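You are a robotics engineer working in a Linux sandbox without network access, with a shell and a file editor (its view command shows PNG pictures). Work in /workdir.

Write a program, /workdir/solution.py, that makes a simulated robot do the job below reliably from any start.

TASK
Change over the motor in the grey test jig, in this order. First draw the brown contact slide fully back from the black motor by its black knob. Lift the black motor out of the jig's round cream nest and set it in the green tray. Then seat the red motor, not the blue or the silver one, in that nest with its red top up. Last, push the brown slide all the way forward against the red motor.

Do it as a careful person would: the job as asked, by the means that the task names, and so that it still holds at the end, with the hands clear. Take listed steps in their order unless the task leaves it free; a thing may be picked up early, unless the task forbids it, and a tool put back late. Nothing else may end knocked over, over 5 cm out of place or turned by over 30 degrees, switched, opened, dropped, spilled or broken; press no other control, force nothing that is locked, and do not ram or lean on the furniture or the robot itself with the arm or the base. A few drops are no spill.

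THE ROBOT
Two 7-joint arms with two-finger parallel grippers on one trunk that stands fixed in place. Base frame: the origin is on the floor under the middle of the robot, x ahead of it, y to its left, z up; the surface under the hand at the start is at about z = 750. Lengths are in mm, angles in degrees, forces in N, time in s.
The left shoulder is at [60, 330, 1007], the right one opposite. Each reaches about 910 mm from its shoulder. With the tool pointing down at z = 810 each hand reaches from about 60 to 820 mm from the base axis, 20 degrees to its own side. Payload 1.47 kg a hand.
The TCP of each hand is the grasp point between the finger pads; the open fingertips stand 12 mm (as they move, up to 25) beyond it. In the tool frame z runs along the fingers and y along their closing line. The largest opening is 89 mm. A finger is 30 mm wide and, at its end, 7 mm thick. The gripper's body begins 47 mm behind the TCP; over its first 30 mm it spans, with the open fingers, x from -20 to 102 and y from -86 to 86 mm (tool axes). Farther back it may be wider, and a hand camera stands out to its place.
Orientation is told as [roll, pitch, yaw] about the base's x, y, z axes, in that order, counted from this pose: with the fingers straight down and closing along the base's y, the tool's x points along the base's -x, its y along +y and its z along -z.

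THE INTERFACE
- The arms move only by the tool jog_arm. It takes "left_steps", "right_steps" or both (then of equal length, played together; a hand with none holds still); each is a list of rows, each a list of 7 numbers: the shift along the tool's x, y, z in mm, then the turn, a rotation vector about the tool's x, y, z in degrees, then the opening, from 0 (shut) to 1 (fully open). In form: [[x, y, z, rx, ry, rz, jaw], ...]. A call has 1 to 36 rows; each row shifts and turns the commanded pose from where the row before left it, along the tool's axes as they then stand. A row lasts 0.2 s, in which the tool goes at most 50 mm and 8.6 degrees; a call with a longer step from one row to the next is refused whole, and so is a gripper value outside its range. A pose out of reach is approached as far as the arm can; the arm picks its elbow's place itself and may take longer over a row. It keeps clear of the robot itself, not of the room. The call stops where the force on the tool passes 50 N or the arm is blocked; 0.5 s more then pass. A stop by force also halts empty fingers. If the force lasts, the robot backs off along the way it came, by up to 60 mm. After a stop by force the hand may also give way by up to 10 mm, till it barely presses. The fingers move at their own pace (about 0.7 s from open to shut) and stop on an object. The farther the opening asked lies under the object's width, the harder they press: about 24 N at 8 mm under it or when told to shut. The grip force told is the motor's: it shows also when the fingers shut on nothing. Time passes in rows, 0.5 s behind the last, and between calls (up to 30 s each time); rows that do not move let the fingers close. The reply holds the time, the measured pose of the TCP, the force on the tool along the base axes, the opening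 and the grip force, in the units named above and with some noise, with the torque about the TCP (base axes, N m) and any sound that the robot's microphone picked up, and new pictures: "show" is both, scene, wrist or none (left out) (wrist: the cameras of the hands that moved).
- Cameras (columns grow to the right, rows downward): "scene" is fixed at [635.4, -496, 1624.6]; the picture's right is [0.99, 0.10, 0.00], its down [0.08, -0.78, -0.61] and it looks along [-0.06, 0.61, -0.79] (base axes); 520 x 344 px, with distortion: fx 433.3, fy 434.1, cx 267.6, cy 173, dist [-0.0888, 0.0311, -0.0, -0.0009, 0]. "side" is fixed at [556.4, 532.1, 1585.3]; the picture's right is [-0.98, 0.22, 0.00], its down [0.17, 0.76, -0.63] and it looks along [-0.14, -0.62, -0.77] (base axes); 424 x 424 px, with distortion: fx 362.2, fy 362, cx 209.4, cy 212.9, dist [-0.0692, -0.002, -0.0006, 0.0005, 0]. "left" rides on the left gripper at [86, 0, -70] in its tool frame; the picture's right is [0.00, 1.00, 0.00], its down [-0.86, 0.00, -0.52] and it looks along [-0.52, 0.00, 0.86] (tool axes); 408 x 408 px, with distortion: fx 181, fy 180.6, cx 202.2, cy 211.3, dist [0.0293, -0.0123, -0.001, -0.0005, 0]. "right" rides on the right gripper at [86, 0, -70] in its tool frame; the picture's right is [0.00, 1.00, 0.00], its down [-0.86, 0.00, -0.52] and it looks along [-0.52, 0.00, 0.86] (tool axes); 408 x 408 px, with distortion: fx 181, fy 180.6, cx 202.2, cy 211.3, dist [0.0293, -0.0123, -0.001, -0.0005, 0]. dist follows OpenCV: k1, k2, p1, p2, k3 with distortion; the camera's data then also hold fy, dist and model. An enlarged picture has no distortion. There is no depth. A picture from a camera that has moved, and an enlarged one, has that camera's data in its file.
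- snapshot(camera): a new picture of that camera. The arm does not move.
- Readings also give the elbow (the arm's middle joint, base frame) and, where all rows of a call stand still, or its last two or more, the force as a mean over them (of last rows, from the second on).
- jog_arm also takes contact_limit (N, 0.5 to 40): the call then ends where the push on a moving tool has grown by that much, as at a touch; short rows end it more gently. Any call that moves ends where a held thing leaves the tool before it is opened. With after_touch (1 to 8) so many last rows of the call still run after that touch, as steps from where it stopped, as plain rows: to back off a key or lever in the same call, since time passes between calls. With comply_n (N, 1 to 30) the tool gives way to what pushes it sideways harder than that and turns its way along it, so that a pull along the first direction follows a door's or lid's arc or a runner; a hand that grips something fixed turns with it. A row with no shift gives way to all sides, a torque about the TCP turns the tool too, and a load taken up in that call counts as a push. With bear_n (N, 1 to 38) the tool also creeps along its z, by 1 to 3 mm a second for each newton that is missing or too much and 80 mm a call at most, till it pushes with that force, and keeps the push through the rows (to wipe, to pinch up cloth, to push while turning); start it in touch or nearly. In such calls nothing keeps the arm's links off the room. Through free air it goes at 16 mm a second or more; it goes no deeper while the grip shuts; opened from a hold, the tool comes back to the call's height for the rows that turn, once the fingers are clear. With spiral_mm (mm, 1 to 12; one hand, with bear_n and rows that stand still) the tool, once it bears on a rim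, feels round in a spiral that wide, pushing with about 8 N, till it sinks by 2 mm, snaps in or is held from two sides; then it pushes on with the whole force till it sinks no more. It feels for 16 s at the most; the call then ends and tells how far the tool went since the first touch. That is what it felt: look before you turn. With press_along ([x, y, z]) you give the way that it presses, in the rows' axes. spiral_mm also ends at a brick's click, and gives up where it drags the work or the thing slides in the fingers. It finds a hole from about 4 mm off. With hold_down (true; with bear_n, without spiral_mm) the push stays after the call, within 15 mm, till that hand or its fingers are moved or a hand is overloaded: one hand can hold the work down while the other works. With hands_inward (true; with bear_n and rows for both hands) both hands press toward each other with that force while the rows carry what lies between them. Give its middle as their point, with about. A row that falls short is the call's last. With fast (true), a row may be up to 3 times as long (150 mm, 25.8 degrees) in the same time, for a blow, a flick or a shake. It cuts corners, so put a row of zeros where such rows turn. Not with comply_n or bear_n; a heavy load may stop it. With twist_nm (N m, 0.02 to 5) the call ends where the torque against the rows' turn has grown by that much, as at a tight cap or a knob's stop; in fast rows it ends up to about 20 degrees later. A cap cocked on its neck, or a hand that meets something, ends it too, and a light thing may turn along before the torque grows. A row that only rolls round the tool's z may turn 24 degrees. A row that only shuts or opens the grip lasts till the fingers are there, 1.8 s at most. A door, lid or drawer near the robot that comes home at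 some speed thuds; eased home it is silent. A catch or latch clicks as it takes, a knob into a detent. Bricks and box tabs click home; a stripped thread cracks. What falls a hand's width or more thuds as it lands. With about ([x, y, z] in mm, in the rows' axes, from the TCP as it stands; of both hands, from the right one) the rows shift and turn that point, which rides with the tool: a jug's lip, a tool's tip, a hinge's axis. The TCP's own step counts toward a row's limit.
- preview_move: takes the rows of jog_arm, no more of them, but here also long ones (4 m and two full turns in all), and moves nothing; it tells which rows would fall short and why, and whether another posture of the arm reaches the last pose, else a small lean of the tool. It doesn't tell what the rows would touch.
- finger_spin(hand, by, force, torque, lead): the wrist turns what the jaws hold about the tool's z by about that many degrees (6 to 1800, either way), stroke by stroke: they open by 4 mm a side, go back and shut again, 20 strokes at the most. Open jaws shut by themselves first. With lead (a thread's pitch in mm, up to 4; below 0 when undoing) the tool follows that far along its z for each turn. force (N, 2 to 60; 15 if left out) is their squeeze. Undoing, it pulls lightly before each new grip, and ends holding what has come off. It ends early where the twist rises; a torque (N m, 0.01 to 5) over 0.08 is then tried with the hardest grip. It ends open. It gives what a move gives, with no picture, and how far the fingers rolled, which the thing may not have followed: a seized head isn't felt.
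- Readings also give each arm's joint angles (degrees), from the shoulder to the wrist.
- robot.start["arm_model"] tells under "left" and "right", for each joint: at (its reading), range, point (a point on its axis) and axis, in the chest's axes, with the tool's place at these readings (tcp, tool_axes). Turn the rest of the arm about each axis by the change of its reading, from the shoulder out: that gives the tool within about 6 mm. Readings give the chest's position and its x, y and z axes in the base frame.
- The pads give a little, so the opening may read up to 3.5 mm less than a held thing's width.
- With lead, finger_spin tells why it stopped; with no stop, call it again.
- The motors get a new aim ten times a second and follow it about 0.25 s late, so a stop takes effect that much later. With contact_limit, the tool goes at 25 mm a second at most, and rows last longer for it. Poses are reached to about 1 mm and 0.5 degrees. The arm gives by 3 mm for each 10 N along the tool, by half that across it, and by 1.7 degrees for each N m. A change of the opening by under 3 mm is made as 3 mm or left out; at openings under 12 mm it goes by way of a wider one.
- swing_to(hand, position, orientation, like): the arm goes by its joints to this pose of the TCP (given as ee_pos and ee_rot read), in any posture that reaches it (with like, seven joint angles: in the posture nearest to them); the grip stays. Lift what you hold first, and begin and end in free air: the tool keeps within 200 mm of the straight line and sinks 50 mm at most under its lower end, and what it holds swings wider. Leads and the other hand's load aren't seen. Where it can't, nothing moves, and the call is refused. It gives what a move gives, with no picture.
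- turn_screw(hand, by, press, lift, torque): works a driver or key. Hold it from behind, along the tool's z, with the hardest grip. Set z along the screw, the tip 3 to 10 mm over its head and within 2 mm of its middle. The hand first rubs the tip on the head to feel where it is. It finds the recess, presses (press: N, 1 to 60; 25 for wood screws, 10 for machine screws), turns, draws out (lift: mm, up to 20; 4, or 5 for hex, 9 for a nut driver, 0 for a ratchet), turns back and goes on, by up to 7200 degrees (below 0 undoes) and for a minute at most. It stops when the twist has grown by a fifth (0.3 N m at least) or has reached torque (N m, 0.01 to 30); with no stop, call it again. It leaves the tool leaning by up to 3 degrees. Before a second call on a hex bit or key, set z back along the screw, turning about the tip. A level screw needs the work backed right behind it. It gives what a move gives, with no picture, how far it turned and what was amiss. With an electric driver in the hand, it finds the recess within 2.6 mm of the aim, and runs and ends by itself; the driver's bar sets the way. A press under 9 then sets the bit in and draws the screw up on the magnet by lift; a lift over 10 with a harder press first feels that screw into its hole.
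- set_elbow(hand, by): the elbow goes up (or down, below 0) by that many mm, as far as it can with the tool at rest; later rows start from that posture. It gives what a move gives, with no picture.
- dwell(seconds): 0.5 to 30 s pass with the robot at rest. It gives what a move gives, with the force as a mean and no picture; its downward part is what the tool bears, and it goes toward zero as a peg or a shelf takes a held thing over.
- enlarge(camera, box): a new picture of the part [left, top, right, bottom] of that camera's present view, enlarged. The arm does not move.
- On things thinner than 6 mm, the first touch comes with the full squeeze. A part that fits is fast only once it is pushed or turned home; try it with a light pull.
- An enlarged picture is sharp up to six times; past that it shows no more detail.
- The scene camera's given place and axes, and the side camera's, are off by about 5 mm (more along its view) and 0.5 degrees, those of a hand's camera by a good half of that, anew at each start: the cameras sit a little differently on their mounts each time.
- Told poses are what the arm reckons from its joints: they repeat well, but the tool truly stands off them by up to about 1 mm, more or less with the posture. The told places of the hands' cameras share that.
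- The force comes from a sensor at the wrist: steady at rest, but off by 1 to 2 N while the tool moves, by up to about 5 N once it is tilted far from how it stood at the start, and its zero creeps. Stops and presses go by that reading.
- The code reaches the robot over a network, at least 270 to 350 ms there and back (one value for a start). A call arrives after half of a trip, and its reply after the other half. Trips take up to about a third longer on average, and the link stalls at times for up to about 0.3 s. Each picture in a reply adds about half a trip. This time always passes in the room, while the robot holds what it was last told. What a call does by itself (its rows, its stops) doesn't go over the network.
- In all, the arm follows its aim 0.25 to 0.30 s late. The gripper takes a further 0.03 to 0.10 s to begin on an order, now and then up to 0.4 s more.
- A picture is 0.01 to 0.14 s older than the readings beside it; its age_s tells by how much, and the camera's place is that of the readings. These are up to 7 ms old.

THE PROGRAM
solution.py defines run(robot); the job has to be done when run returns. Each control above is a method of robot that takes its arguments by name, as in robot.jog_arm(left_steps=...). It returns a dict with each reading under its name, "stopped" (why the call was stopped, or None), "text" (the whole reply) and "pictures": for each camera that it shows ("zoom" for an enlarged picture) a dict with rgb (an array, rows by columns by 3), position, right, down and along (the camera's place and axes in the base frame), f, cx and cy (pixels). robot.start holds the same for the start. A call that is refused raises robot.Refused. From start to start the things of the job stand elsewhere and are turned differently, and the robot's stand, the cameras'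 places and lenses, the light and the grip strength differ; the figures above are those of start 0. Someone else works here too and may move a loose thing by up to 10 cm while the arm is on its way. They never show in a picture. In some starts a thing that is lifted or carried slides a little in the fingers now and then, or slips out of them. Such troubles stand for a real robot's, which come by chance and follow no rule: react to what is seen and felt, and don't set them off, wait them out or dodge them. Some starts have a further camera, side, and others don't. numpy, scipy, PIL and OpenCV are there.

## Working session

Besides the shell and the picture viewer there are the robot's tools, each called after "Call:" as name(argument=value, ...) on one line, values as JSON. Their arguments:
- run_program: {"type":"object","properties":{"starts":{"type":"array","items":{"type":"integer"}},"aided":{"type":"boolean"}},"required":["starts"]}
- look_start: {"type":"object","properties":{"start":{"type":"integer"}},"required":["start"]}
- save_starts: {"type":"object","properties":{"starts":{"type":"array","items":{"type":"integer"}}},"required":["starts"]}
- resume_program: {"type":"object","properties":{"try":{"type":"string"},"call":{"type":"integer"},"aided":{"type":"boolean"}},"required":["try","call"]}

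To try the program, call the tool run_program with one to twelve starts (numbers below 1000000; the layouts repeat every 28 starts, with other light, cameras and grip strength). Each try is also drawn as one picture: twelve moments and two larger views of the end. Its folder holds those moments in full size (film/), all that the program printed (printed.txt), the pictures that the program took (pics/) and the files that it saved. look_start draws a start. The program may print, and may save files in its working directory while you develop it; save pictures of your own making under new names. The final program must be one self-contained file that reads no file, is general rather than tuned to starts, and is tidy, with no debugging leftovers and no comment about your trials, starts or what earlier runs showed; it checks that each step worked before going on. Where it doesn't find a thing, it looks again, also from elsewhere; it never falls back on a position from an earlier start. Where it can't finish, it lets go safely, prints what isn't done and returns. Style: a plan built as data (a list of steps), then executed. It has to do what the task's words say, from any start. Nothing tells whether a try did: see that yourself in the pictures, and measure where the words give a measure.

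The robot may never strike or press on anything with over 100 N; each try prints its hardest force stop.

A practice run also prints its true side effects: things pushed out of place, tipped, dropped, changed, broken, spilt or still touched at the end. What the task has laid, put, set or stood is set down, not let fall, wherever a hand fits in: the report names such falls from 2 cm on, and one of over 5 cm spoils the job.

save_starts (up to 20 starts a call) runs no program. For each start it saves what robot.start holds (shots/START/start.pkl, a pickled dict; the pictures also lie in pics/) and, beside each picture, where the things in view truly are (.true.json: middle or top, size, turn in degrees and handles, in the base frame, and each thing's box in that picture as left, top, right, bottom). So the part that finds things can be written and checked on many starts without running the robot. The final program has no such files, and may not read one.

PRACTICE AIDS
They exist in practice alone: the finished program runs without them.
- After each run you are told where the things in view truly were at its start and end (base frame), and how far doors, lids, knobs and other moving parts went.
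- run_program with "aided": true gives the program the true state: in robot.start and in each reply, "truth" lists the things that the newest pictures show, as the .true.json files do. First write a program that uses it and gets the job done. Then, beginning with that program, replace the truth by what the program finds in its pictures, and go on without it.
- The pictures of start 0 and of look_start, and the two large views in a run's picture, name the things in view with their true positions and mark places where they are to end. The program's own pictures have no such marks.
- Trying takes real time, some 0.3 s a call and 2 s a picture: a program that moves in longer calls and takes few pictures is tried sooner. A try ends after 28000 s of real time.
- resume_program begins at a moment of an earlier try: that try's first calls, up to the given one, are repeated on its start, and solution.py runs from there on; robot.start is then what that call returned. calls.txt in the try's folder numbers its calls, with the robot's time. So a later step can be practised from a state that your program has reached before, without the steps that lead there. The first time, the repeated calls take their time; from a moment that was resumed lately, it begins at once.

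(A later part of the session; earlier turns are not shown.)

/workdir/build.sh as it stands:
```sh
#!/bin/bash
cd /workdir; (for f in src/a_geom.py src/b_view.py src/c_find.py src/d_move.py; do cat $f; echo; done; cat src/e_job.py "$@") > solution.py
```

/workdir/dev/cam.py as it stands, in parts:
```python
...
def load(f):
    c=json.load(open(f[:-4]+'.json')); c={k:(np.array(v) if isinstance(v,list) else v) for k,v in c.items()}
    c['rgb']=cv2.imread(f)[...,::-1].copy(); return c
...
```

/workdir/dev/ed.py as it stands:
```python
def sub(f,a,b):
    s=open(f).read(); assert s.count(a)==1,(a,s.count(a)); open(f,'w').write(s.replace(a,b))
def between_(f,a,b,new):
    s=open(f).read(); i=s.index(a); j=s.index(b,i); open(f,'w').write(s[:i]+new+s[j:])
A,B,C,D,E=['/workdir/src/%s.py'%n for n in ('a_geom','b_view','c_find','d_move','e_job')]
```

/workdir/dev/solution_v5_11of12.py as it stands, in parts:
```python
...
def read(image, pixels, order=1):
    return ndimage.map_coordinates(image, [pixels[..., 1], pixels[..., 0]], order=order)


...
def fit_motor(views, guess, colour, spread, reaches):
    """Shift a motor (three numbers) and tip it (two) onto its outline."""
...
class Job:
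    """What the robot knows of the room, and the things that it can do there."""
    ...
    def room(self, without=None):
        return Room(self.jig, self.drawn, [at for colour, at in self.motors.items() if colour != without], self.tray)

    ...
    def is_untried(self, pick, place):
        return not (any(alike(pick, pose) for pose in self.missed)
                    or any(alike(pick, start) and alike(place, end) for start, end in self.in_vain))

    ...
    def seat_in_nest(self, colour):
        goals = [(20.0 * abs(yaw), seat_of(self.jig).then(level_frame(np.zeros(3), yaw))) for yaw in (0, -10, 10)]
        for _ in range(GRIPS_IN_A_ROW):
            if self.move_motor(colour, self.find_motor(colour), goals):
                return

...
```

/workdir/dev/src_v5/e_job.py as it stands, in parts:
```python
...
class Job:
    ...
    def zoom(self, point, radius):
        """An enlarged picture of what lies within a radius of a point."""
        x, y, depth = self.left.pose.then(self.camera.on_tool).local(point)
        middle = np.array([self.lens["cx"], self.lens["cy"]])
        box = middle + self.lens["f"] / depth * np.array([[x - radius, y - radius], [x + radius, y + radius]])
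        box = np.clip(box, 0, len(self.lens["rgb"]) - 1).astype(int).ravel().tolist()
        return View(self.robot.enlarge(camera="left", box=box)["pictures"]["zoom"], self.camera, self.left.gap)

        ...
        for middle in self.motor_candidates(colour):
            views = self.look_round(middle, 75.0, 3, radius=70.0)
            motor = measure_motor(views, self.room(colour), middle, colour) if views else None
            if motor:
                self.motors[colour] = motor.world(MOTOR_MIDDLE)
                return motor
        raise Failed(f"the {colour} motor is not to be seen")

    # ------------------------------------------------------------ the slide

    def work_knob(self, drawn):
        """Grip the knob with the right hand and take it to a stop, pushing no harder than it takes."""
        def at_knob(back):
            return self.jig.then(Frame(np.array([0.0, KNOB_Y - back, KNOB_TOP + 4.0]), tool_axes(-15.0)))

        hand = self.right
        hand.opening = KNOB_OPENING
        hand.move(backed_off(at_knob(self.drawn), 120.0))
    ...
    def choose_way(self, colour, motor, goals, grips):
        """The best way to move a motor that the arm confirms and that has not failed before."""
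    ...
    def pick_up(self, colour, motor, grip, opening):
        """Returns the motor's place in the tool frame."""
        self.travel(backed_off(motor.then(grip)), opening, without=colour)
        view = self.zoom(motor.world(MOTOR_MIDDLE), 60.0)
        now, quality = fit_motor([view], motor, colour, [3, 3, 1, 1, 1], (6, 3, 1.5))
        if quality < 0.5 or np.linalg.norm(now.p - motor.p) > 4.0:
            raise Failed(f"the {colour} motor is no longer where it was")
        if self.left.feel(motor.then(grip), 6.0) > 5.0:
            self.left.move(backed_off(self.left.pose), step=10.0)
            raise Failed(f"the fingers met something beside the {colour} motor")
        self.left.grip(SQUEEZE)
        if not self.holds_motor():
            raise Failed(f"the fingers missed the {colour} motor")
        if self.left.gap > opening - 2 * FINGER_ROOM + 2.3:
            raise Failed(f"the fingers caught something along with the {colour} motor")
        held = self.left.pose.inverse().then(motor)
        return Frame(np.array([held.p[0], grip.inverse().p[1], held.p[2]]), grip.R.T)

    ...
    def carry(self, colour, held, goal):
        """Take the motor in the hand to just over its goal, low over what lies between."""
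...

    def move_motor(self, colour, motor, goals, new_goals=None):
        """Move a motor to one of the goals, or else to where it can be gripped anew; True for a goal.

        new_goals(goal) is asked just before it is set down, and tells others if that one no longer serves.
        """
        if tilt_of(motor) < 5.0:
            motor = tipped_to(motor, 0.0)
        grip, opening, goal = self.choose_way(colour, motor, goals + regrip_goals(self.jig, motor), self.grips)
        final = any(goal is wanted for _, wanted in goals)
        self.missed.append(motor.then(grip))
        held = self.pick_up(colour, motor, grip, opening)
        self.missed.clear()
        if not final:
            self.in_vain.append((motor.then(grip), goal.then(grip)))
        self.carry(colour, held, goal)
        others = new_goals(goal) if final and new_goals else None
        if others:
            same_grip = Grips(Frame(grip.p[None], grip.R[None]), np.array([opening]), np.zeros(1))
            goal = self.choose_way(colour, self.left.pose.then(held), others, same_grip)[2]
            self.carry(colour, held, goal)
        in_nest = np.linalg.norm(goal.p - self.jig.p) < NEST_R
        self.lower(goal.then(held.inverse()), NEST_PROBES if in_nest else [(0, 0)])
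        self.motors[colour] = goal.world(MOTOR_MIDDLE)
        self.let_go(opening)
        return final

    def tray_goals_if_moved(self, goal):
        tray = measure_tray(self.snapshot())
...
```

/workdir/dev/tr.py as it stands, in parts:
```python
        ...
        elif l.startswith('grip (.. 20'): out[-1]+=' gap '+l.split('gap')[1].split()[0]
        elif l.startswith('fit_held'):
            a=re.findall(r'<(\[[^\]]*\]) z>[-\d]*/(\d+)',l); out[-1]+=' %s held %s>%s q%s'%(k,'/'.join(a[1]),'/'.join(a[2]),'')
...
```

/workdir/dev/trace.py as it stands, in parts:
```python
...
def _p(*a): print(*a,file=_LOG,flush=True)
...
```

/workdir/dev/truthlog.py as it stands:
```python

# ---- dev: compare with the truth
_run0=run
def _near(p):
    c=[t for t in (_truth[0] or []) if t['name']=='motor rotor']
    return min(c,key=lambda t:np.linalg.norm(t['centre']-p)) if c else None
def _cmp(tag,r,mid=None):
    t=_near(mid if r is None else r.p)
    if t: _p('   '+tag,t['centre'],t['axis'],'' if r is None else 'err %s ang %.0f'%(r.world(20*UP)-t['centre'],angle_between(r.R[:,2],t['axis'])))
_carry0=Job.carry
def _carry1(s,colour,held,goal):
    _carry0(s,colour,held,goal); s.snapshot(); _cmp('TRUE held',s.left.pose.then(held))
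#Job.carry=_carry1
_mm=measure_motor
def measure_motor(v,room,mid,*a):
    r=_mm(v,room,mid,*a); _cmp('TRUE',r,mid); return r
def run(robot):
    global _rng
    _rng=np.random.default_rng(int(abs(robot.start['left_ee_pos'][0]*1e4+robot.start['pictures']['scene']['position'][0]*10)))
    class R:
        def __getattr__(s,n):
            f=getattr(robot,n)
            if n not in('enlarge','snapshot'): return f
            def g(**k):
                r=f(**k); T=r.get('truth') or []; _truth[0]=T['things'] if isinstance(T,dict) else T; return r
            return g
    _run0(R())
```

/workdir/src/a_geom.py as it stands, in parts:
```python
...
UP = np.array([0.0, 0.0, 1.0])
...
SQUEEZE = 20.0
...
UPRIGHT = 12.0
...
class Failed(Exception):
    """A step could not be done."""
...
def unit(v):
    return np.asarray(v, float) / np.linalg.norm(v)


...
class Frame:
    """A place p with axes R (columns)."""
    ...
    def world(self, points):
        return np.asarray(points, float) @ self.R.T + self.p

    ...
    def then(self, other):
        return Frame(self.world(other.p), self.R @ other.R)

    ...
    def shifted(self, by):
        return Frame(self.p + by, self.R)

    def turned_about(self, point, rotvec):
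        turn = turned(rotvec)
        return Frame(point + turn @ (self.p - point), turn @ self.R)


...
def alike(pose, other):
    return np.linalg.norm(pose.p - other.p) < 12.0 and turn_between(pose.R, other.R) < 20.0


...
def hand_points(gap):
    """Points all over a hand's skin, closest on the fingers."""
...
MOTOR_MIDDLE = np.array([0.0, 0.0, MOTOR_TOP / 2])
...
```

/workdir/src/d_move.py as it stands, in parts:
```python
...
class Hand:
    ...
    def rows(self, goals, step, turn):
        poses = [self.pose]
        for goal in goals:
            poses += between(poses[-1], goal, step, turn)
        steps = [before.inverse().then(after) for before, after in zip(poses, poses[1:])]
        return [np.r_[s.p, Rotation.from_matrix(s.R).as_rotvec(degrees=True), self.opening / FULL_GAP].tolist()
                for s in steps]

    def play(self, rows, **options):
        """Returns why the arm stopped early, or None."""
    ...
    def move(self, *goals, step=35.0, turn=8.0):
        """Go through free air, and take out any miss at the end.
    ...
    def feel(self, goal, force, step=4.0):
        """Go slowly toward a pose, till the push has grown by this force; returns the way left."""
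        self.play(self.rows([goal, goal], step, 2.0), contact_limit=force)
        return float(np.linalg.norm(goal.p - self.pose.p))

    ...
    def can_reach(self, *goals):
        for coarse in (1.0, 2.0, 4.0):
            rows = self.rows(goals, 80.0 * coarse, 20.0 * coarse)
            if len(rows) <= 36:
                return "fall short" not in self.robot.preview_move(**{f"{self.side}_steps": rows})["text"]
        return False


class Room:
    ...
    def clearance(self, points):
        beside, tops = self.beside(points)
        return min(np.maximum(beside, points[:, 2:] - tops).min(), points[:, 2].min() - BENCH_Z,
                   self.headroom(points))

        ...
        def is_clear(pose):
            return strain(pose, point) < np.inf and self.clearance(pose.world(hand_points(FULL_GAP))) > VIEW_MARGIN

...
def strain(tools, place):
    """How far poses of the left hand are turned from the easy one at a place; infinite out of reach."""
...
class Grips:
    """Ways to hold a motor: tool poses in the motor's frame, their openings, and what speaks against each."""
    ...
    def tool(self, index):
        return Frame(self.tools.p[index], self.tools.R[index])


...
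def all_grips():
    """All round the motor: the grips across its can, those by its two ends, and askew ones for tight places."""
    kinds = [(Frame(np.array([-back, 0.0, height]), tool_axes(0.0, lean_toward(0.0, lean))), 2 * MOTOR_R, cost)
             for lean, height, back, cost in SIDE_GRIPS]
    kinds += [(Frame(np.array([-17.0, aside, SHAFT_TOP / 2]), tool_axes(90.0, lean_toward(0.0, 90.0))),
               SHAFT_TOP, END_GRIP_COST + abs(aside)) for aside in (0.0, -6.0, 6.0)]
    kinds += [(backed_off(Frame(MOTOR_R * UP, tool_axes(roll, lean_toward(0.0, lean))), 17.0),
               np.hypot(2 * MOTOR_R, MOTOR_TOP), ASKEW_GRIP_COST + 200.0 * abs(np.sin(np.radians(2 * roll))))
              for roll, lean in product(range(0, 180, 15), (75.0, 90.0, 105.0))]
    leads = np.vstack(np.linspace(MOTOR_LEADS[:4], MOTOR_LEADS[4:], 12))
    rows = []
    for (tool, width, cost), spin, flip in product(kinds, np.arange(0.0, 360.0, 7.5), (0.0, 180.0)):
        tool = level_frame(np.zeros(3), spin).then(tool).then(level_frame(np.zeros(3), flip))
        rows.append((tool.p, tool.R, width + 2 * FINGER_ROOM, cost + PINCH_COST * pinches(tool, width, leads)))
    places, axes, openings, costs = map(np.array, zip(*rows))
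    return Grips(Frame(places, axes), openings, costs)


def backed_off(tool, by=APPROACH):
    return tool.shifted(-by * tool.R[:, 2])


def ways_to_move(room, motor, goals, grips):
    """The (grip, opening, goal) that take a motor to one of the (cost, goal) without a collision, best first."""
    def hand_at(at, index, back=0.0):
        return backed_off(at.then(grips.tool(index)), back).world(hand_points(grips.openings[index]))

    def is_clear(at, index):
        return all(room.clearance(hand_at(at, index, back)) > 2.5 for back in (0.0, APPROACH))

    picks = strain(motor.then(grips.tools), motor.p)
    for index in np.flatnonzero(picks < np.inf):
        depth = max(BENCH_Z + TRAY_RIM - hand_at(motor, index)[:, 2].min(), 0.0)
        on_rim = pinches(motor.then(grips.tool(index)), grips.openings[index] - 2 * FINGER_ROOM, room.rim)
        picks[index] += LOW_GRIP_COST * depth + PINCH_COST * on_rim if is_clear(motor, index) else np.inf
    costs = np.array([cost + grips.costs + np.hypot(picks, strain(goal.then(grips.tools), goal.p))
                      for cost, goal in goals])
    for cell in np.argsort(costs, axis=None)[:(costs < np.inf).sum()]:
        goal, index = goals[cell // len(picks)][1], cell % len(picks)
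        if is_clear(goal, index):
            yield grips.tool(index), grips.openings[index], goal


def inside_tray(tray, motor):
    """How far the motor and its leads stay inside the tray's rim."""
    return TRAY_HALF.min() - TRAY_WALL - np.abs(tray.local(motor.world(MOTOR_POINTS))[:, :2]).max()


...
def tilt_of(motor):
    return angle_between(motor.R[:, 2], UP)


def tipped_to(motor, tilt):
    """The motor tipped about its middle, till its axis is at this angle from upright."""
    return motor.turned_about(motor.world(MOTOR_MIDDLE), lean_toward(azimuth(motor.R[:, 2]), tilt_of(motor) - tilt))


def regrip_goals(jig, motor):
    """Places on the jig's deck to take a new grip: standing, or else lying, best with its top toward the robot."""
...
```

```bash
cd /workdir && python - <<'E'
exec(open('dev/ed.py').read())
sub(D,"product(range(0, 180, 15), (75.0, 90.0, 105.0))","product(range(0, 180, 15), range(45, 136, 15))")
between_(D,"    costs = np.array([cost + grips.costs","def inside_tray(",'''    usable = np.flatnonzero(picks < np.inf)
    tools = grips.tool(usable)
    costs = np.array([cost + grips.costs[usable] + np.hypot(picks[usable], strain(goal.then(tools), goal.p))
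                      for cost, goal in goals])
    for cell in np.argsort(costs, axis=None)[:(costs < np.inf).sum()]:
        goal, index = goals[cell // len(usable)][1], usable[cell % len(usable)]
        if is_clear(goal, index):
            yield grips.tool(index), grips.openings[index], goal


''')
sub(E,"""    # ------------------------------------------------------------ the slide
""",'''    def sees_at(self, colour, motor, least):
        """Whether a new picture bears out this share of the motor's outline where it is thought to be."""
        view = self.zoom(motor.world(MOTOR_MIDDLE), 60.0)
        seen, quality = fit_motor([view], motor, colour, [3, 3, 1, 1, 1], (6, 3, 1.5))
        return quality > least and np.linalg.norm(seen.p - motor.p) < 4.0

    # ------------------------------------------------------------ the slide
''')
sub(E,"""        view = self.zoom(motor.world(MOTOR_MIDDLE), 60.0)
        now, quality = fit_motor([view], motor, colour, [3, 3, 1, 1, 1], (6, 3, 1.5))
        if quality < 0.5 or np.linalg.norm(now.p - motor.p) > 4.0:
""","""        if not self.sees_at(colour, motor, 0.5):
""")
between_(E,"    def move_motor(","        in_nest = ",'''    def move_motor(self, colour, motor, goals, new_goals=None):
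        """Move a motor to one of the goals, or else to where it can be gripped anew; True for a goal.

        new_goals(goal) is asked just before it is set down, and tells others if that one no longer serves.
        """
        if tilt_of(motor) < 5.0:
            motor = tipped_to(motor, 0.0)
        on_deck = regrip_goals(self.jig, motor)
        grip, opening, goal = self.choose_way(colour, motor, goals + on_deck, self.grips)
        final = any(goal is wanted for _, wanted in goals)
        self.missed.append(motor.then(grip))
        held = self.pick_up(colour, motor, grip, opening)
        self.missed.clear()
        self.carry(colour, held, goal)
        others = None
        if not final:
            self.in_vain.append((motor.then(grip), goal.then(grip)))
        elif on_deck and not self.sees_at(colour, self.left.pose.then(held), 0.6):
            print(f"  the {colour} motor has shifted in the fingers")
            final, others = False, on_deck
        elif new_goals:
            others = new_goals(goal)
        if others:
            same_grip = Grips(Frame(grip.p[None], grip.R[None]), np.array([opening]), np.zeros(1))
            goal = self.choose_way(colour, self.left.pose.then(held), others, same_grip)[2]
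            self.carry(colour, held, goal)
''')
E
sed -n '/def move_motor/,/def seat_in_nest/p' src/e_job.py
```

```text
    def move_motor(self, colour, motor, goals, new_goals=None):
        """Move a motor to one of the goals, or else to where it can be gripped anew; True for a goal.

        new_goals(goal) is asked just before it is set down, and tells others if that one no longer serves.
        """
        if tilt_of(motor) < 5.0:
            motor = tipped_to(motor, 0.0)
        on_deck = regrip_goals(self.jig, motor)
        grip, opening, goal = self.choose_way(colour, motor, goals + on_deck, self.grips)
        final = any(goal is wanted for _, wanted in goals)
        self.missed.append(motor.then(grip))
        held = self.pick_up(colour, motor, grip, opening)
        self.missed.clear()
        self.carry(colour, held, goal)
        others = None
        if not final:
            self.in_vain.append((motor.then(grip), goal.then(grip)))
        elif on_deck and not self.sees_at(colour, self.left.pose.then(held), 0.6):
            print(f"  the {colour} motor has shifted in the fingers")
            final, others = False, on_deck
        elif new_goals:
            others = new_goals(goal)
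        if others:
            same_grip = Grips(Frame(grip.p[None], grip.R[None]), np.array([opening]), np.zeros(1))
            goal = self.choose_way(colour, self.left.pose.then(held), others, same_grip)[2]
            self.carry(colour, held, goal)
        in_nest = np.linalg.norm(goal.p - self.jig.p) < NEST_R
        self.lower(goal.then(held.inverse()), NEST_PROBES if in_nest else [(0, 0)])
        self.motors[colour] = goal.world(MOTOR_MIDDLE)
        self.let_go(opening)
        return final

    def tray_goals_if_moved(self, goal):
        tray = measure_tray(self.snapshot())
        if tray is None or inside_tray(tray, goal) > 3.0:
            return None
        self.tray = tray
        return tray_goals(tray)

    def put_in_tray(self, colour):
        for _ in range(GRIPS_IN_A_ROW):
            goals = tray_goals(self.find_tray())
            if self.move_motor(colour, self.find_motor(colour), goals, self.tray_goals_if_moved):
                return

    def check_in_tray(self, colour):
        motor = self.find_motor(colour)
        if inside_tray(self.find_tray(), motor) < -2.0:
            raise Failed(f"the {colour} motor is not inside the green tray")
        ways_to_right_it = ways_to_move(self.room(colour), motor, regrip_goals(self.jig, motor), self.grips)
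        if tilt_of(motor) > UPRIGHT and any(ways_to_right_it):
            raise Failed(f"the {colour} motor does not stand upright in the green tray")

    def seat_in_nest(self, colour):
```

```bash
cd /workdir && python - <<'E'
exec(open('dev/ed.py').read())
between_(E,"    def is_untried(","            pick, place = motor.then(grip), goal.then(grip)\n            if self.loaded",'''    def untried_ways(self, colour, motor, goals, grips):
        for grip, opening, goal in ways_to_move(self.room(colour), motor, goals, grips):
            pick, place = motor.then(grip), goal.then(grip)
            if not (any(alike(pick, pose) for pose in self.missed)
                    or any(alike(pick, start) and alike(place, end) for start, end in self.in_vain)):
                yield grip, opening, goal

    def choose_way(self, colour, motor, goals, grips):
        """The best way to move a motor that the arm confirms and that has not failed before."""
        for grip, opening, goal in islice(self.untried_ways(colour, motor, goals, grips), 25):
''')
between_(E,"        ways_to_right_it = ","    def seat_in_nest(",'''        if tilt_of(motor) > UPRIGHT:
            if any(self.untried_ways(colour, motor, regrip_goals(self.jig, motor), self.grips)):
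                raise Failed(f"the {colour} motor does not stand upright in the green tray")
            print(f"  the {colour} motor lies in the green tray where the hand cannot stand it up")

''')
E
cat >> dev/trace.py <<'E'
_fm=fit_motor
def fit_motor(views,guess,colour,spread,reaches):
    r=_fm(views,guess,colour,spread,reaches)
    if len(reaches)==3: _p('SEES',colour,'q=%d%%'%(100*r[1]),'d=%d/10'%(10*np.linalg.norm(r[0].p-guess.p)))
    return r
E
sed -i "s/        elif l.startswith('fit_held'):/        elif l.startswith('SEES'): out[-1]+=' '+' '.join(l.split()[2:])\n        elif l.startswith('fit_held'):/" dev/tr.py
cat > dev/h5.py <<'E'

# ---- practice harness: swivels the motor in the fingers on purpose
_todo={'black':1,'red':1}; _rng=None; _blind=[False]
_pick=Job.pick_up; _sees=Job.sees_at; _lower=Job.lower
def _pick2(s,colour,motor,grip,opening):
    held=_pick(s,colour,motor,grip,opening)
    if not _todo[colour]: return held
    _todo[colour]-=1; h=s.left; P=h.pose
    if colour=='black':
        out=unit(P.R[:,2]*[1,1,0]); h.play(h.rows([P.shifted(1.*UP),P.shifted(12*out+4*UP),P.shifted(26*out+3*UP),P.shifted(38*out+0*UP)],2.,2.),contact_limit=25.)
        _blind[0]=BLIND
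    else:
        h.grip(opening); h.move(backed_off(P,20))
        opts=[P.turned_about(motor.world(24*UP),a*P.R[:,1]).shifted(3*UP) for a in (50,-50)]
        Q=max(opts,key=lambda q:s.room('red').clearance(q.world(hand_points(opening)))-100*(strain(q,q.p)==np.inf)+_rng.uniform(0,2))
        h.move(Q.shifted(20*UP)); h.feel(Q,6.); h.grip(SQUEEZE)
    _p('PRACTICE SWIVEL',colour,h.gap); return held
def _sees2(s,colour,motor,least):
    r=_sees(s,colour,motor,least); return True if _blind[0] else r
def _lower2(s,place,probes):
    if _blind[0]:
        _blind[0]=False
        for i in range(20):
            q=place.turned_about(place.p,_rng.uniform(-50,50)*UP)
            if strain(q,q.p)<np.inf and s.room('black').clearance(q.world(hand_points(49.6)))>3 and s.left.can_reach(q): place=q; break
    return _lower(s,place,probes)
Job.pick_up=_pick2; Job.sees_at=_sees2; Job.lower=_lower2
E
echo "BLIND=False" > dev/b0.py; echo "BLIND=True" > dev/b1.py
./build.sh dev/trace.py dev/truthlog.py dev/h5.py dev/b0.py; OMP_NUM_THREADS=1 KS="1 7" timeout 300 python dev/dry2.py 0 2>&1 | tail
```

```text
1 [565. -30.] J[79 47 64 148] L[61 25 19 84] B[34 23 23 84] 18 C[40 19 51 77] R[45 42 26 91] E[24 11 7 84] | rows 799 sw 0
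7 [565.  20.] J[106 80 94 168] L[54 23 12 85] B[39 13 6 85] 0 C[15 6 42 54] R[44 13 6 90] E[17 13 6 85] | rows 741 sw 0
```

Call:
run_program(starts=[17093,19335,310], aided=true)

```text
start 17093: the program ran to its end; ended at 380 s after 165 calls; force stops 0; side effects: none; picture: runs/032_start17093/film.png
truly, at the start (base frame, mm): run test jig contact slide middle [615.0, -80.0, 815.0], slid to 36.0 (shut 0.0, open 36.0); nutless brushless motor middle [596.0, -30.0, 802.0], turned -90.0 degrees; tested motor tray top [874.0, 25.0, 754.0], turned -107.0 degrees; nutless brushless motor middle [466.0, 135.0, 758.0], turned -96.0 degrees; run test jig nest top [615.0, -30.0, 797.0], turned -90.0 degrees; run test jig throttle dial middle [510.0, -190.0, 798.0], turned to 0.0 degrees (shut 0.0, open 150.0); motor rotor middle [485.0, 133.0, 774.0], turned to 0.0 degrees (shut 0.0, open 360.0); untested motor tray middle [510.0, 162.0, 757.0], turned -90.0 degrees; motor rotor middle [574.0, 129.0, 774.0], turned to 0.0 degrees (shut 0.0, open 360.0); motor rotor middle [572.0, 192.0, 774.0], turned to 0.0 degrees (shut 0.0, open 360.0); nutless brushless motor middle [555.0, 127.0, 758.0], turned -85.0 degrees; nutless brushless motor middle [553.0, 192.0, 758.0], turned -91.0 degrees; motor rotor middle [615.0, -30.0, 817.0], turned to 0.0 degrees (shut 0.0, open 360.0); clip lead middle [412.0, -370.0, 725.0]; clip lead middle [421.0, -382.0, 726.0]; clip lead middle [432.0, -397.0, 729.0]
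truly, at the end (base frame, mm): run test jig contact slide middle [615.0, -80.0, 815.0], slid to 36.0 (shut 0.0, open 36.0); nutless brushless motor middle [840.0, 30.0, 759.0], turned -83.0 degrees; tested motor tray top [874.0, 25.0, 754.0], turned -107.0 degrees; nutless brushless motor middle [596.0, -29.0, 802.0], turned -91.0 degrees; run test jig nest top [615.0, -30.0, 797.0], turned -90.0 degrees; untested motor tray middle [510.0, 162.0, 757.0], turned -90.0 degrees; motor rotor middle [572.0, 192.0, 774.0], turned to 0.0 degrees (shut 0.0, open 360.0); nutless brushless motor middle [553.0, 192.0, 758.0], turned -91.0 degrees; motor rotor middle [574.0, 129.0, 774.0], turned to 0.0 degrees (shut 0.0, open 360.0); nutless brushless motor middle [555.0, 127.0, 758.0], turned -85.0 degrees; motor tray pack middle [558.0, 400.0, 715.0], turned -90.0 degrees; clip lead middle [412.0, -370.0, 725.0]; clip lead middle [421.0, -382.0, 726.0]; clip lead middle [432.0, -397.0, 729.0]; run test jig throttle dial middle [510.0, -190.0, 798.0], turned to 0.0 degrees (shut 0.0, open 150.0); motor rotor middle [615.0, -30.0, 817.0], turned to -1.0 degrees (shut 0.0, open 360.0)
truly, parts that move: run test jig contact slide slides from 0 (shut) to 36 (open) mm: 36 at the start, -0 to 36 on the way, 36 at the end; run test jig throttle dial turns from 0 (shut) to 150 (open) degrees: 0 at the start, 0 to 0 on the way, 0 at the end; motor rotor turns from 0 (shut) to 360 (open) degrees: 0 at the start, 0 to 0 on the way, 0 at the end; motor rotor turns from 0 (shut) to 360 (open) degrees: 0 at the start, 0 to 0 on the way, 0 at the end; motor rotor turns from 0 (shut) to 360 (open) degrees: 0 at the start, 0 to 0 on the way, 0 at the end; motor rotor turns from 0 (shut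) to 360 (open) degrees: 0 at the start, -1 to 0 on the way, -1 at the end; motor rotor turns from 0 (shut) to 360 (open) degrees: 0.1 at the start, 0.1 to 0.1 on the way, 0.1 at the end; motor rotor turns from 0 (shut) to 360 (open) degrees: 11.2 at the start, 11.2 to 11.2 on the way, 11.2 at the end
Done: find the jig
Done: draw the slide back
  the black motor has shifted in the fingers
Done: set the black motor in the green tray
  the red motor has shifted in the fingers
  a move ended early: stopped in row 7 (left hand): the held thing left the tool; the commanded pose is now the measured one
Done: seat the red motor in the nest
Done: push the slide forward
Done: take the hands clear

start 19335: the program ran to its end; ended at 443 s after 189 calls; force stops 0; side effects: none; picture: runs/032_start19335/film.png
truly, at the start (base frame, mm): run test jig contact slide middle [565.0, -80.0, 815.0], slid to 36.0 (shut 0.0, open 36.0); nutless brushless motor middle [546.0, -30.0, 802.0], turned -90.0 degrees; tested motor tray top [855.0, 29.0, 754.0], turned 142.0 degrees; nutless brushless motor middle [416.0, 135.0, 758.0], turned -96.0 degrees; run test jig nest top [565.0, -30.0, 797.0], turned -90.0 degrees; run test jig throttle dial middle [460.0, -190.0, 798.0], turned to 0.0 degrees (shut 0.0, open 150.0); motor rotor middle [565.0, -30.0, 817.0], turned to 0.0 degrees (shut 0.0, open 360.0); motor rotor middle [435.0, 133.0, 774.0], turned to 0.0 degrees (shut 0.0, open 360.0); motor rotor middle [522.0, 192.0, 774.0], turned to 0.0 degrees (shut 0.0, open 360.0); motor rotor middle [524.0, 129.0, 774.0], turned to 0.0 degrees (shut 0.0, open 360.0); untested motor tray middle [460.0, 162.0, 757.0], turned -90.0 degrees; nutless brushless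 motor middle [503.0, 192.0, 758.0], turned -91.0 degrees; nutless brushless motor middle [505.0, 127.0, 758.0], turned -85.0 degrees; clip lead middle [362.0, -370.0, 725.0]; clip lead middle [371.0, -382.0, 726.0]; clip lead middle [382.0, -397.0, 729.0]
truly, at the end (base frame, mm): run test jig contact slide middle [565.0, -80.0, 815.0], slid to 36.0 (shut 0.0, open 36.0); nutless brushless motor middle [852.0, 10.0, 759.0], turned -2.0 degrees; tested motor tray top [855.0, 29.0, 754.0], turned 142.0 degrees; nutless brushless motor middle [547.0, -31.0, 802.0], turned -91.0 degrees; run test jig nest top [565.0, -30.0, 797.0], turned -90.0 degrees; motor rotor middle [522.0, 192.0, 774.0], turned to 0.0 degrees (shut 0.0, open 360.0); untested motor tray middle [460.0, 162.0, 757.0], turned -90.0 degrees; nutless brushless motor middle [503.0, 192.0, 758.0], turned -91.0 degrees; motor rotor middle [524.0, 129.0, 774.0], turned to 0.0 degrees (shut 0.0, open 360.0); nutless brushless motor middle [505.0, 127.0, 758.0], turned -85.0 degrees; motor tray pack middle [508.0, 400.0, 715.0], turned -90.0 degrees; clip lead middle [382.0, -397.0, 729.0]; clip lead middle [371.0, -382.0, 726.0]; clip lead middle [362.0, -370.0, 725.0]; run test jig throttle dial middle [460.0, -190.0, 798.0], turned to 0.0 degrees (shut 0.0, open 150.0); motor rotor middle [566.0, -31.0, 817.0], turned to 0.0 degrees (shut 0.0, open 360.0)
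truly, parts that move: run test jig contact slide slides from 0 (shut) to 36 (open) mm: 36 at the start, -0 to 36 on the way, 36 at the end; run test jig throttle dial turns from 0 (shut) to 150 (open) degrees: 0 at the start, 0 to 0 on the way, 0 at the end; motor rotor turns from 0 (shut) to 360 (open) degrees: 0 at the start, 0 to 0 on the way, 0 at the end; motor rotor turns from 0 (shut) to 360 (open) degrees: 0 at the start, 0 to 0.2 on the way, 0.2 at the end; motor rotor turns from 0 (shut) to 360 (open) degrees: 0 at the start, 0 to 0 on the way, 0 at the end; motor rotor turns from 0 (shut) to 360 (open) degrees: 0 at the start, 0 to 0 on the way, 0 at the end; motor rotor turns from 0 (shut) to 360 (open) degrees: -0 at the start, -0 to -0 on the way, -0 at the end; motor rotor turns from 0 (shut) to 360 (open) degrees: 7.8 at the start, 7.8 to 7.8 on the way, 7.8 at the end
Done: find the jig
Done: draw the slide back
  a move ended early: stopped in row 13 (left hand): the held thing left the tool; the commanded pose is now the measured one
  a move ended early: stopped in row 16 (left hand): the held thing left the tool; the commanded pose is now the measured one
Done: set the black motor in the green tray
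  the red motor has shifted in the fingers
Done: seat the red motor in the nest
Done: push the slide forward
Done: take the hands clear

start 310: the program ran to its end; ended at 552 s after 234 calls; force stops 0; side effects: none; picture: runs/032_start310/film.png
truly, at the start (base frame, mm): run test jig contact slide middle [565.0, -80.0, 815.0], slid to 36.0 (shut 0.0, open 36.0); nutless brushless motor middle [546.0, -30.0, 802.0], turned -90.0 degrees; tested motor tray top [792.0, -50.0, 754.0], turned 77.0 degrees; nutless brushless motor middle [416.0, 135.0, 758.0], turned -96.0 degrees; run test jig nest top [565.0, -30.0, 797.0], turned -90.0 degrees; motor rotor middle [435.0, 133.0, 774.0], turned to 0.0 degrees (shut 0.0, open 360.0); motor rotor middle [522.0, 192.0, 774.0], turned to 0.0 degrees (shut 0.0, open 360.0); motor rotor middle [524.0, 129.0, 774.0], turned to 0.0 degrees (shut 0.0, open 360.0); untested motor tray middle [460.0, 162.0, 757.0], turned -90.0 degrees; nutless brushless motor middle [503.0, 192.0, 758.0], turned -91.0 degrees; nutless brushless motor middle [505.0, 127.0, 758.0], turned -85.0 degrees; run test jig throttle dial middle [460.0, -190.0, 798.0], turned to 0.0 degrees (shut 0.0, open 150.0); motor rotor middle [565.0, -30.0, 817.0], turned to 0.0 degrees (shut 0.0, open 360.0); motor tray pack middle [508.0, 400.0, 715.0], turned -90.0 degrees; spare test lead middle [767.0, -260.0, 1117.0], turned -90.0 degrees; spare test lead middle [767.0, -290.0, 1107.0], turned -90.0 degrees
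truly, at the end (base frame, mm): run test jig contact slide middle [565.0, -80.0, 815.0], slid to 36.0 (shut 0.0, open 36.0); nutless brushless motor middle [773.0, -43.0, 759.0], turned -102.0 degrees; tested motor tray top [794.0, -50.0, 754.0], turned 77.0 degrees; nutless brushless motor middle [547.0, -31.0, 802.0], turned -90.0 degrees; run test jig nest top [565.0, -30.0, 797.0], turned -90.0 degrees; motor rotor middle [522.0, 192.0, 774.0], turned to 0.0 degrees (shut 0.0, open 360.0); untested motor tray middle [460.0, 162.0, 757.0], turned -90.0 degrees; nutless brushless motor middle [503.0, 192.0, 758.0], turned -91.0 degrees; motor rotor middle [524.0, 129.0, 774.0], turned to 0.0 degrees (shut 0.0, open 360.0); nutless brushless motor middle [505.0, 127.0, 758.0], turned -85.0 degrees; motor tray pack middle [508.0, 400.0, 715.0], turned -90.0 degrees; clip lead middle [382.0, -397.0, 729.0]; clip lead middle [371.0, -382.0, 726.0]; clip lead middle [362.0, -370.0, 725.0]; run test jig throttle dial middle [460.0, -190.0, 798.0], turned to 0.0 degrees (shut 0.0, open 150.0); motor rotor middle [566.0, -31.0, 817.0], turned to -2.2 degrees (shut 0.0, open 360.0)
truly, parts that move: run test jig contact slide slides from 0 (shut) to 36 (open) mm: 36 at the start, -0 to 36 on the way, 36 at the end; motor rotor turns from 0 (shut) to 360 (open) degrees: 0 at the start, 0 to 0 on the way, 0 at the end; motor rotor turns from 0 (shut) to 360 (open) degrees: 0 at the start, 0 to 0 on the way, 0 at the end; motor rotor turns from 0 (shut) to 360 (open) degrees: 0 at the start, 0 to 0 on the way, 0 at the end; run test jig throttle dial turns from 0 (shut) to 150 (open) degrees: 0 at the start, 0 to 0 on the way, 0 at the end; motor rotor turns from 0 (shut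) to 360 (open) degrees: 0 at the start, 0 to 0 on the way, 0 at the end; motor rotor turns from 0 (shut) to 360 (open) degrees: 0 at the start, 0 to 0 on the way, 0 at the end; motor rotor turns from 0 (shut) to 360 (open) degrees: 15.5 at the start, 15.5 to 15.5 on the way, 15.5 at the end
Done: find the jig
Done: draw the slide back
  the black motor has shifted in the fingers
  the black motor has shifted in the fingers
  a move ended early: stopped in row 19 (left hand): the held thing left the tool; the commanded pose is now the measured one
  a move ended early: stopped in row 6 (left hand): the held thing left the tool; the commanded pose is now the measured one
Done: set the black motor in the green tray
  the red motor has shifted in the fingers
  a move ended early: stopped in row 11 (left hand): the held thing left the tool; the commanded pose is now the measured one
Done: seat the red motor in the nest
Done: push the slide forward
Done: take the hands clear
```

```bash
cd /workdir && python dev/tr.py 032_start17093 032_start19335 032_start310 | cut -c1-200; ./build.sh dev/trace.py dev/truthlog.py dev/h5.py dev/b1.py; echo "_todo['red']=0" >> solution.py
```

```text
== 032_start17093
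k04 M  <[615 -29 796] z>-133/0 x>-179>
  way(0 refused)  (<[5 -4 37] z>142/140 x>142> 49 <[858 33 754] z>0/0 x>-167>) q=100% d=6/10 feel 0.95 gap 34
  PRACTICE SWIVEL black 34 q=50% d=3/10
  way(0 refused)  (<[5 -4 37] z>142/140 x>142> 49 <[526 -20 784] z>0/0 x>180>) feel 16.25
k06 M  <[511 -9 784] z>20/1 x>172>
  way(0 refused)  (<[6 -3 37] z>150/140 x>150> 49 <[858 33 754] z>0/0 x>-167>) q=98% d=6/10 feel 0.86 gap 34 q=93% d=10/10 feel 8.97
k08 M  <[858 32 753] z>-146/0 x>-171>
k11 M  <[484 132 753] z>165/0 x>176>
  way(0 refused)  (<[0 0 35] z>0/180 x>150> 49 <[614 -29 796] z>0/0 x>-180>) q=100% d=4/10 feel 0.70 gap 34 feel 0.83 gap 34
  PRACTICE SWIVEL red 34 q=31% d=43/10
  way(0 refused)  (<[0 0 35] z>0/180 x>150> 49 <[526 -20 784] z>0/0 x>180>)
  STOP left stopped in row 7 (left hand): the held thing left the tool;  <[555 -23 843] z>105/179 x>-30> [51, 35, -19, 90, 13, 56, -2]
k12 M  <[526 -5 784] z>-172/0 x>144>
  way(0 refused)  (<[0 0 35] z>0/180 x>165> 49 <[614 -29 796] z>0/0 x>-180>) q=100% d=2/10 feel 0.79 gap 34 feel 9.60
k13 M  <[616 -31 795] z>135/5 x>179>
== 032_start19335
k04 M  <[565 -29 796] z>-42/1 x>-178>
  way(0 refused)  (<[5 -4 37] z>142/140 x>142> 49 <[853 32 754] z>0/0 x>-158>) q=95% d=4/10 feel 0.93 gap 34
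  PRACTICE SWIVEL black 34
  STOP left stopped in row 13 (left hand): the held thing left the tool;  <[709 -7 828] z>-26/141 x>-26> [32, 43, -4, 96, 13, 1, -9]
k06 M  <[699 -1 767] z>-32/91 x>58>
  way(0 refused)  (<[0 16 12] z>-90/75 x>-0> 60 <[488 -29 801] z>140/90 x>-130>) q=82% d=5/10 feel 1.55 gap 43
  STOP left stopped in row 16 (left hand): the held thing left the tool;  <[632 -13 834] z>-12/175 x>-5> [42, 44, -15, 77, 11, 55, 20]
k08 M  None TRUE [687, 19, 772] [-0.13, 0.01, 0.99]
k10 M  <[689 19 752] z>176/7 x>-24>
  way(0 refused)  (<[-6 -2 37] z>22/140 x>23> 49 <[854 32 754] z>0/0 x>-39>) q=100% d=1/10 feel 1.47 gap 35 q=70% d=11/10 feel 28.94
k12 M  <[852 29 754] z>122/0 x>-90>
k15 M  <[435 132 754] z>168/1 x>176>
  way(0 refused)  (<[0 0 35] z>0/180 x>150> 49 <[565 -29 796] z>0/0 x>-180>) q=100% d=5/10 feel 1.19 gap 34 feel 0.74 gap 34
  PRACTICE SWIVEL red 34 q=25% d=24/10
  way(0 refused)  (<[0 0 35] z>0/180 x>150> 49 <[477 -19 784] z>0/0 x>165>) feel 16.23
k16 M  <[453 8 784] z>-113/1 x>153>
  way(0 refused)  (<[0 0 35] z>0/180 x>158> 49 <[565 -29 796] z>0/0 x>-180>) q=98% d=5/10 feel 0.51 gap 34 q=78% d=16/10 feel 10.30
k17 M  <[568 -31 796] z>153/3 x>179>
== 032_start310
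k04 M  <[564 -30 796] z>-0/1 x>-178>
  way(0 refused)  (<[6 -3 37] z>150/140 x>150> 49 <[790 -46 754] z>0/0 x>-178>) q=98% d=3/10 feel 1.18 gap 34
  PRACTICE SWIVEL black 34 q=53% d=25/10
  way(0 refused)  (<[6 -3 37] z>150/140 x>150> 49 <[477 -20 784] z>0/0 x>165>) feel 14.15
k06 M  <[453 4 783] z>90/0 x>165>
  way(0 refused)  (<[6 -3 37] z>150/140 x>150> 49 <[790 -47 754] z>0/0 x>-178>) q=98% d=8/10 feel 1.09 gap 34 q=36% d=28/10
  way(0 refused)  (<[6 -3 37] z>150/140 x>150> 49 <[477 -20 784] z>0/0 x>165>) feel 19.81
k08 M  None TRUE [512, -98, 805] [0, 0, 1]
k10 M  <[512 -99 784] z>102/1 x>161>
  way(0 refused)  (<[6 -3 37] z>150/140 x>150> 49 <[790 -46 754] z>0/0 x>-178>) q=100% d=1/10 feel 1.03 gap 34
  STOP left stopped in row 19 (left hand): the held thing left the tool;  <[670 -32 831] z>-37/140 x>-36> [23, 39, 9, 103, 8, -1, -16]
k12 M  <[673 -47 760] z>19/41 x>171>
  way(0 refused)  (<[6 0 37] z>-173/140 x>-172> 49 <[792 -47 754] z>0/0 x>152>) q=68% d=13/10 feel 1.19 gap 35
  STOP left stopped in row 6 (left hand): the held thing left the tool;  <[692 -40 818] z>-84/170 x>8> [26, 63, 3, 45, 4, 66, 34]
k14 M  <[664 -50 761] z>23/45 x>-155>
  way(0 refused)  (<[6 -1 37] z>165/140 x>165> 49 <[792 -47 754] z>0/0 x>167>) q=51% d=16/10 feel 1.05 gap 34 q=96% d=8/10 feel 10.30
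k16 M  <[792 -47 753] z>111/1 x>170>
k18 M  <[435 132 753] z>164/0 x>176>
  way(0 refused)  (<[0 0 35] z>0/180 x>150> 49 <[565 -30 796] z>0/0 x>-180>) q=100% d=4/10 feel 0.38 gap 34 feel 0.99 gap 34
  PRACTICE SWIVEL red 34 q=56% d=31/10
  way(0 refused)  (<[0 0 35] z>0/180 x>150> 49 <[477 -20 784] z>0/0 x>165>)
  STOP left stopped in row 11 (left hand): the held thing left the tool;  <[477 -20 829] z>-162/179 x>-45> [43, 23, -4, 109, 2, 47, -6]
k19 M  <[456 0 784] z>147/0 x>159>
  way(0 refused)  (<[0 0 35] z>0/180 x>150> 49 <[565 -30 796] z>0/0 x>-180>) q=100% d=7/10 feel 0.45 gap 34 q=84% d=12/10 feel 10.59
k20 M  <[567 -32 795] z>138/5 x>179>
```

```bash
cd /workdir && cat > dev/ih.py <<'E'
exec(open('/workdir/dev/base.py').read())
from PIL import Image,ImageDraw
ims=[]
for r in sys.argv[1:]:
  for d in sorted(glob.glob('/workdir/runs/'+r)):
    for f in sorted(glob.glob(d+'/pics/*_zoom.png')):
        p=json.load(open(f[:-3]+'json')); im=Image.open(f)
        if p['f']/im.size[0]<1.1: ims.append((f[-22:],im))
n=len(ims); W=Image.new('RGB',(1500,300*((n+4)//5)))
for i,(f,im) in enumerate(ims):
    s=im.size[0]; im=im.crop((s*.15,s*.15,s*.85,s*.85)).resize((300,300)).point(lambda v:255*(v/255)**.6); ImageDraw.Draw(im).text((2,2),f,fill='yellow'); W.paste(im,(i%5*300,i//5*300))
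W.save('/workdir/pics/ih.png'); print(n)
E
python - <<'E'
import json,glob
from PIL import Image
print([ (f[-12:-9],round(json.load(open(f[:-3]+'json'))['f']/Image.open(f).size[0],2)) for f in sorted(glob.glob('/workdir/runs/032_start17093/pics/*_zoom.png'))])
E
python dev/ih.py '032*'
```

```text
[('006', 1.14), ('009', 1.27), ('011', 1.34), ('030', 1.06), ('033', 1.07), ('038', 1.2), ('042', 1.2), ('044', 1.2), ('052', 1.41), ('061', 1.06), ('077', 1.21), ('080', 1.2), ('084', 1.2), ('089', 1.41), ('096', 1.07), ('106', 1.2), ('110', 1.2), ('112', 1.2), ('122', 1.2), ('124', 1.21), ('126', 1.19), ('131', 1.36), ('143', 1.02), ('153', 1.2), ('156', 1.2), ('158', 1.2), ('164', 1.37), ('176', 1.2), ('179', 1.2), ('181', 1.2), ('196', 1.07), ('198', 1.07)]
23
```

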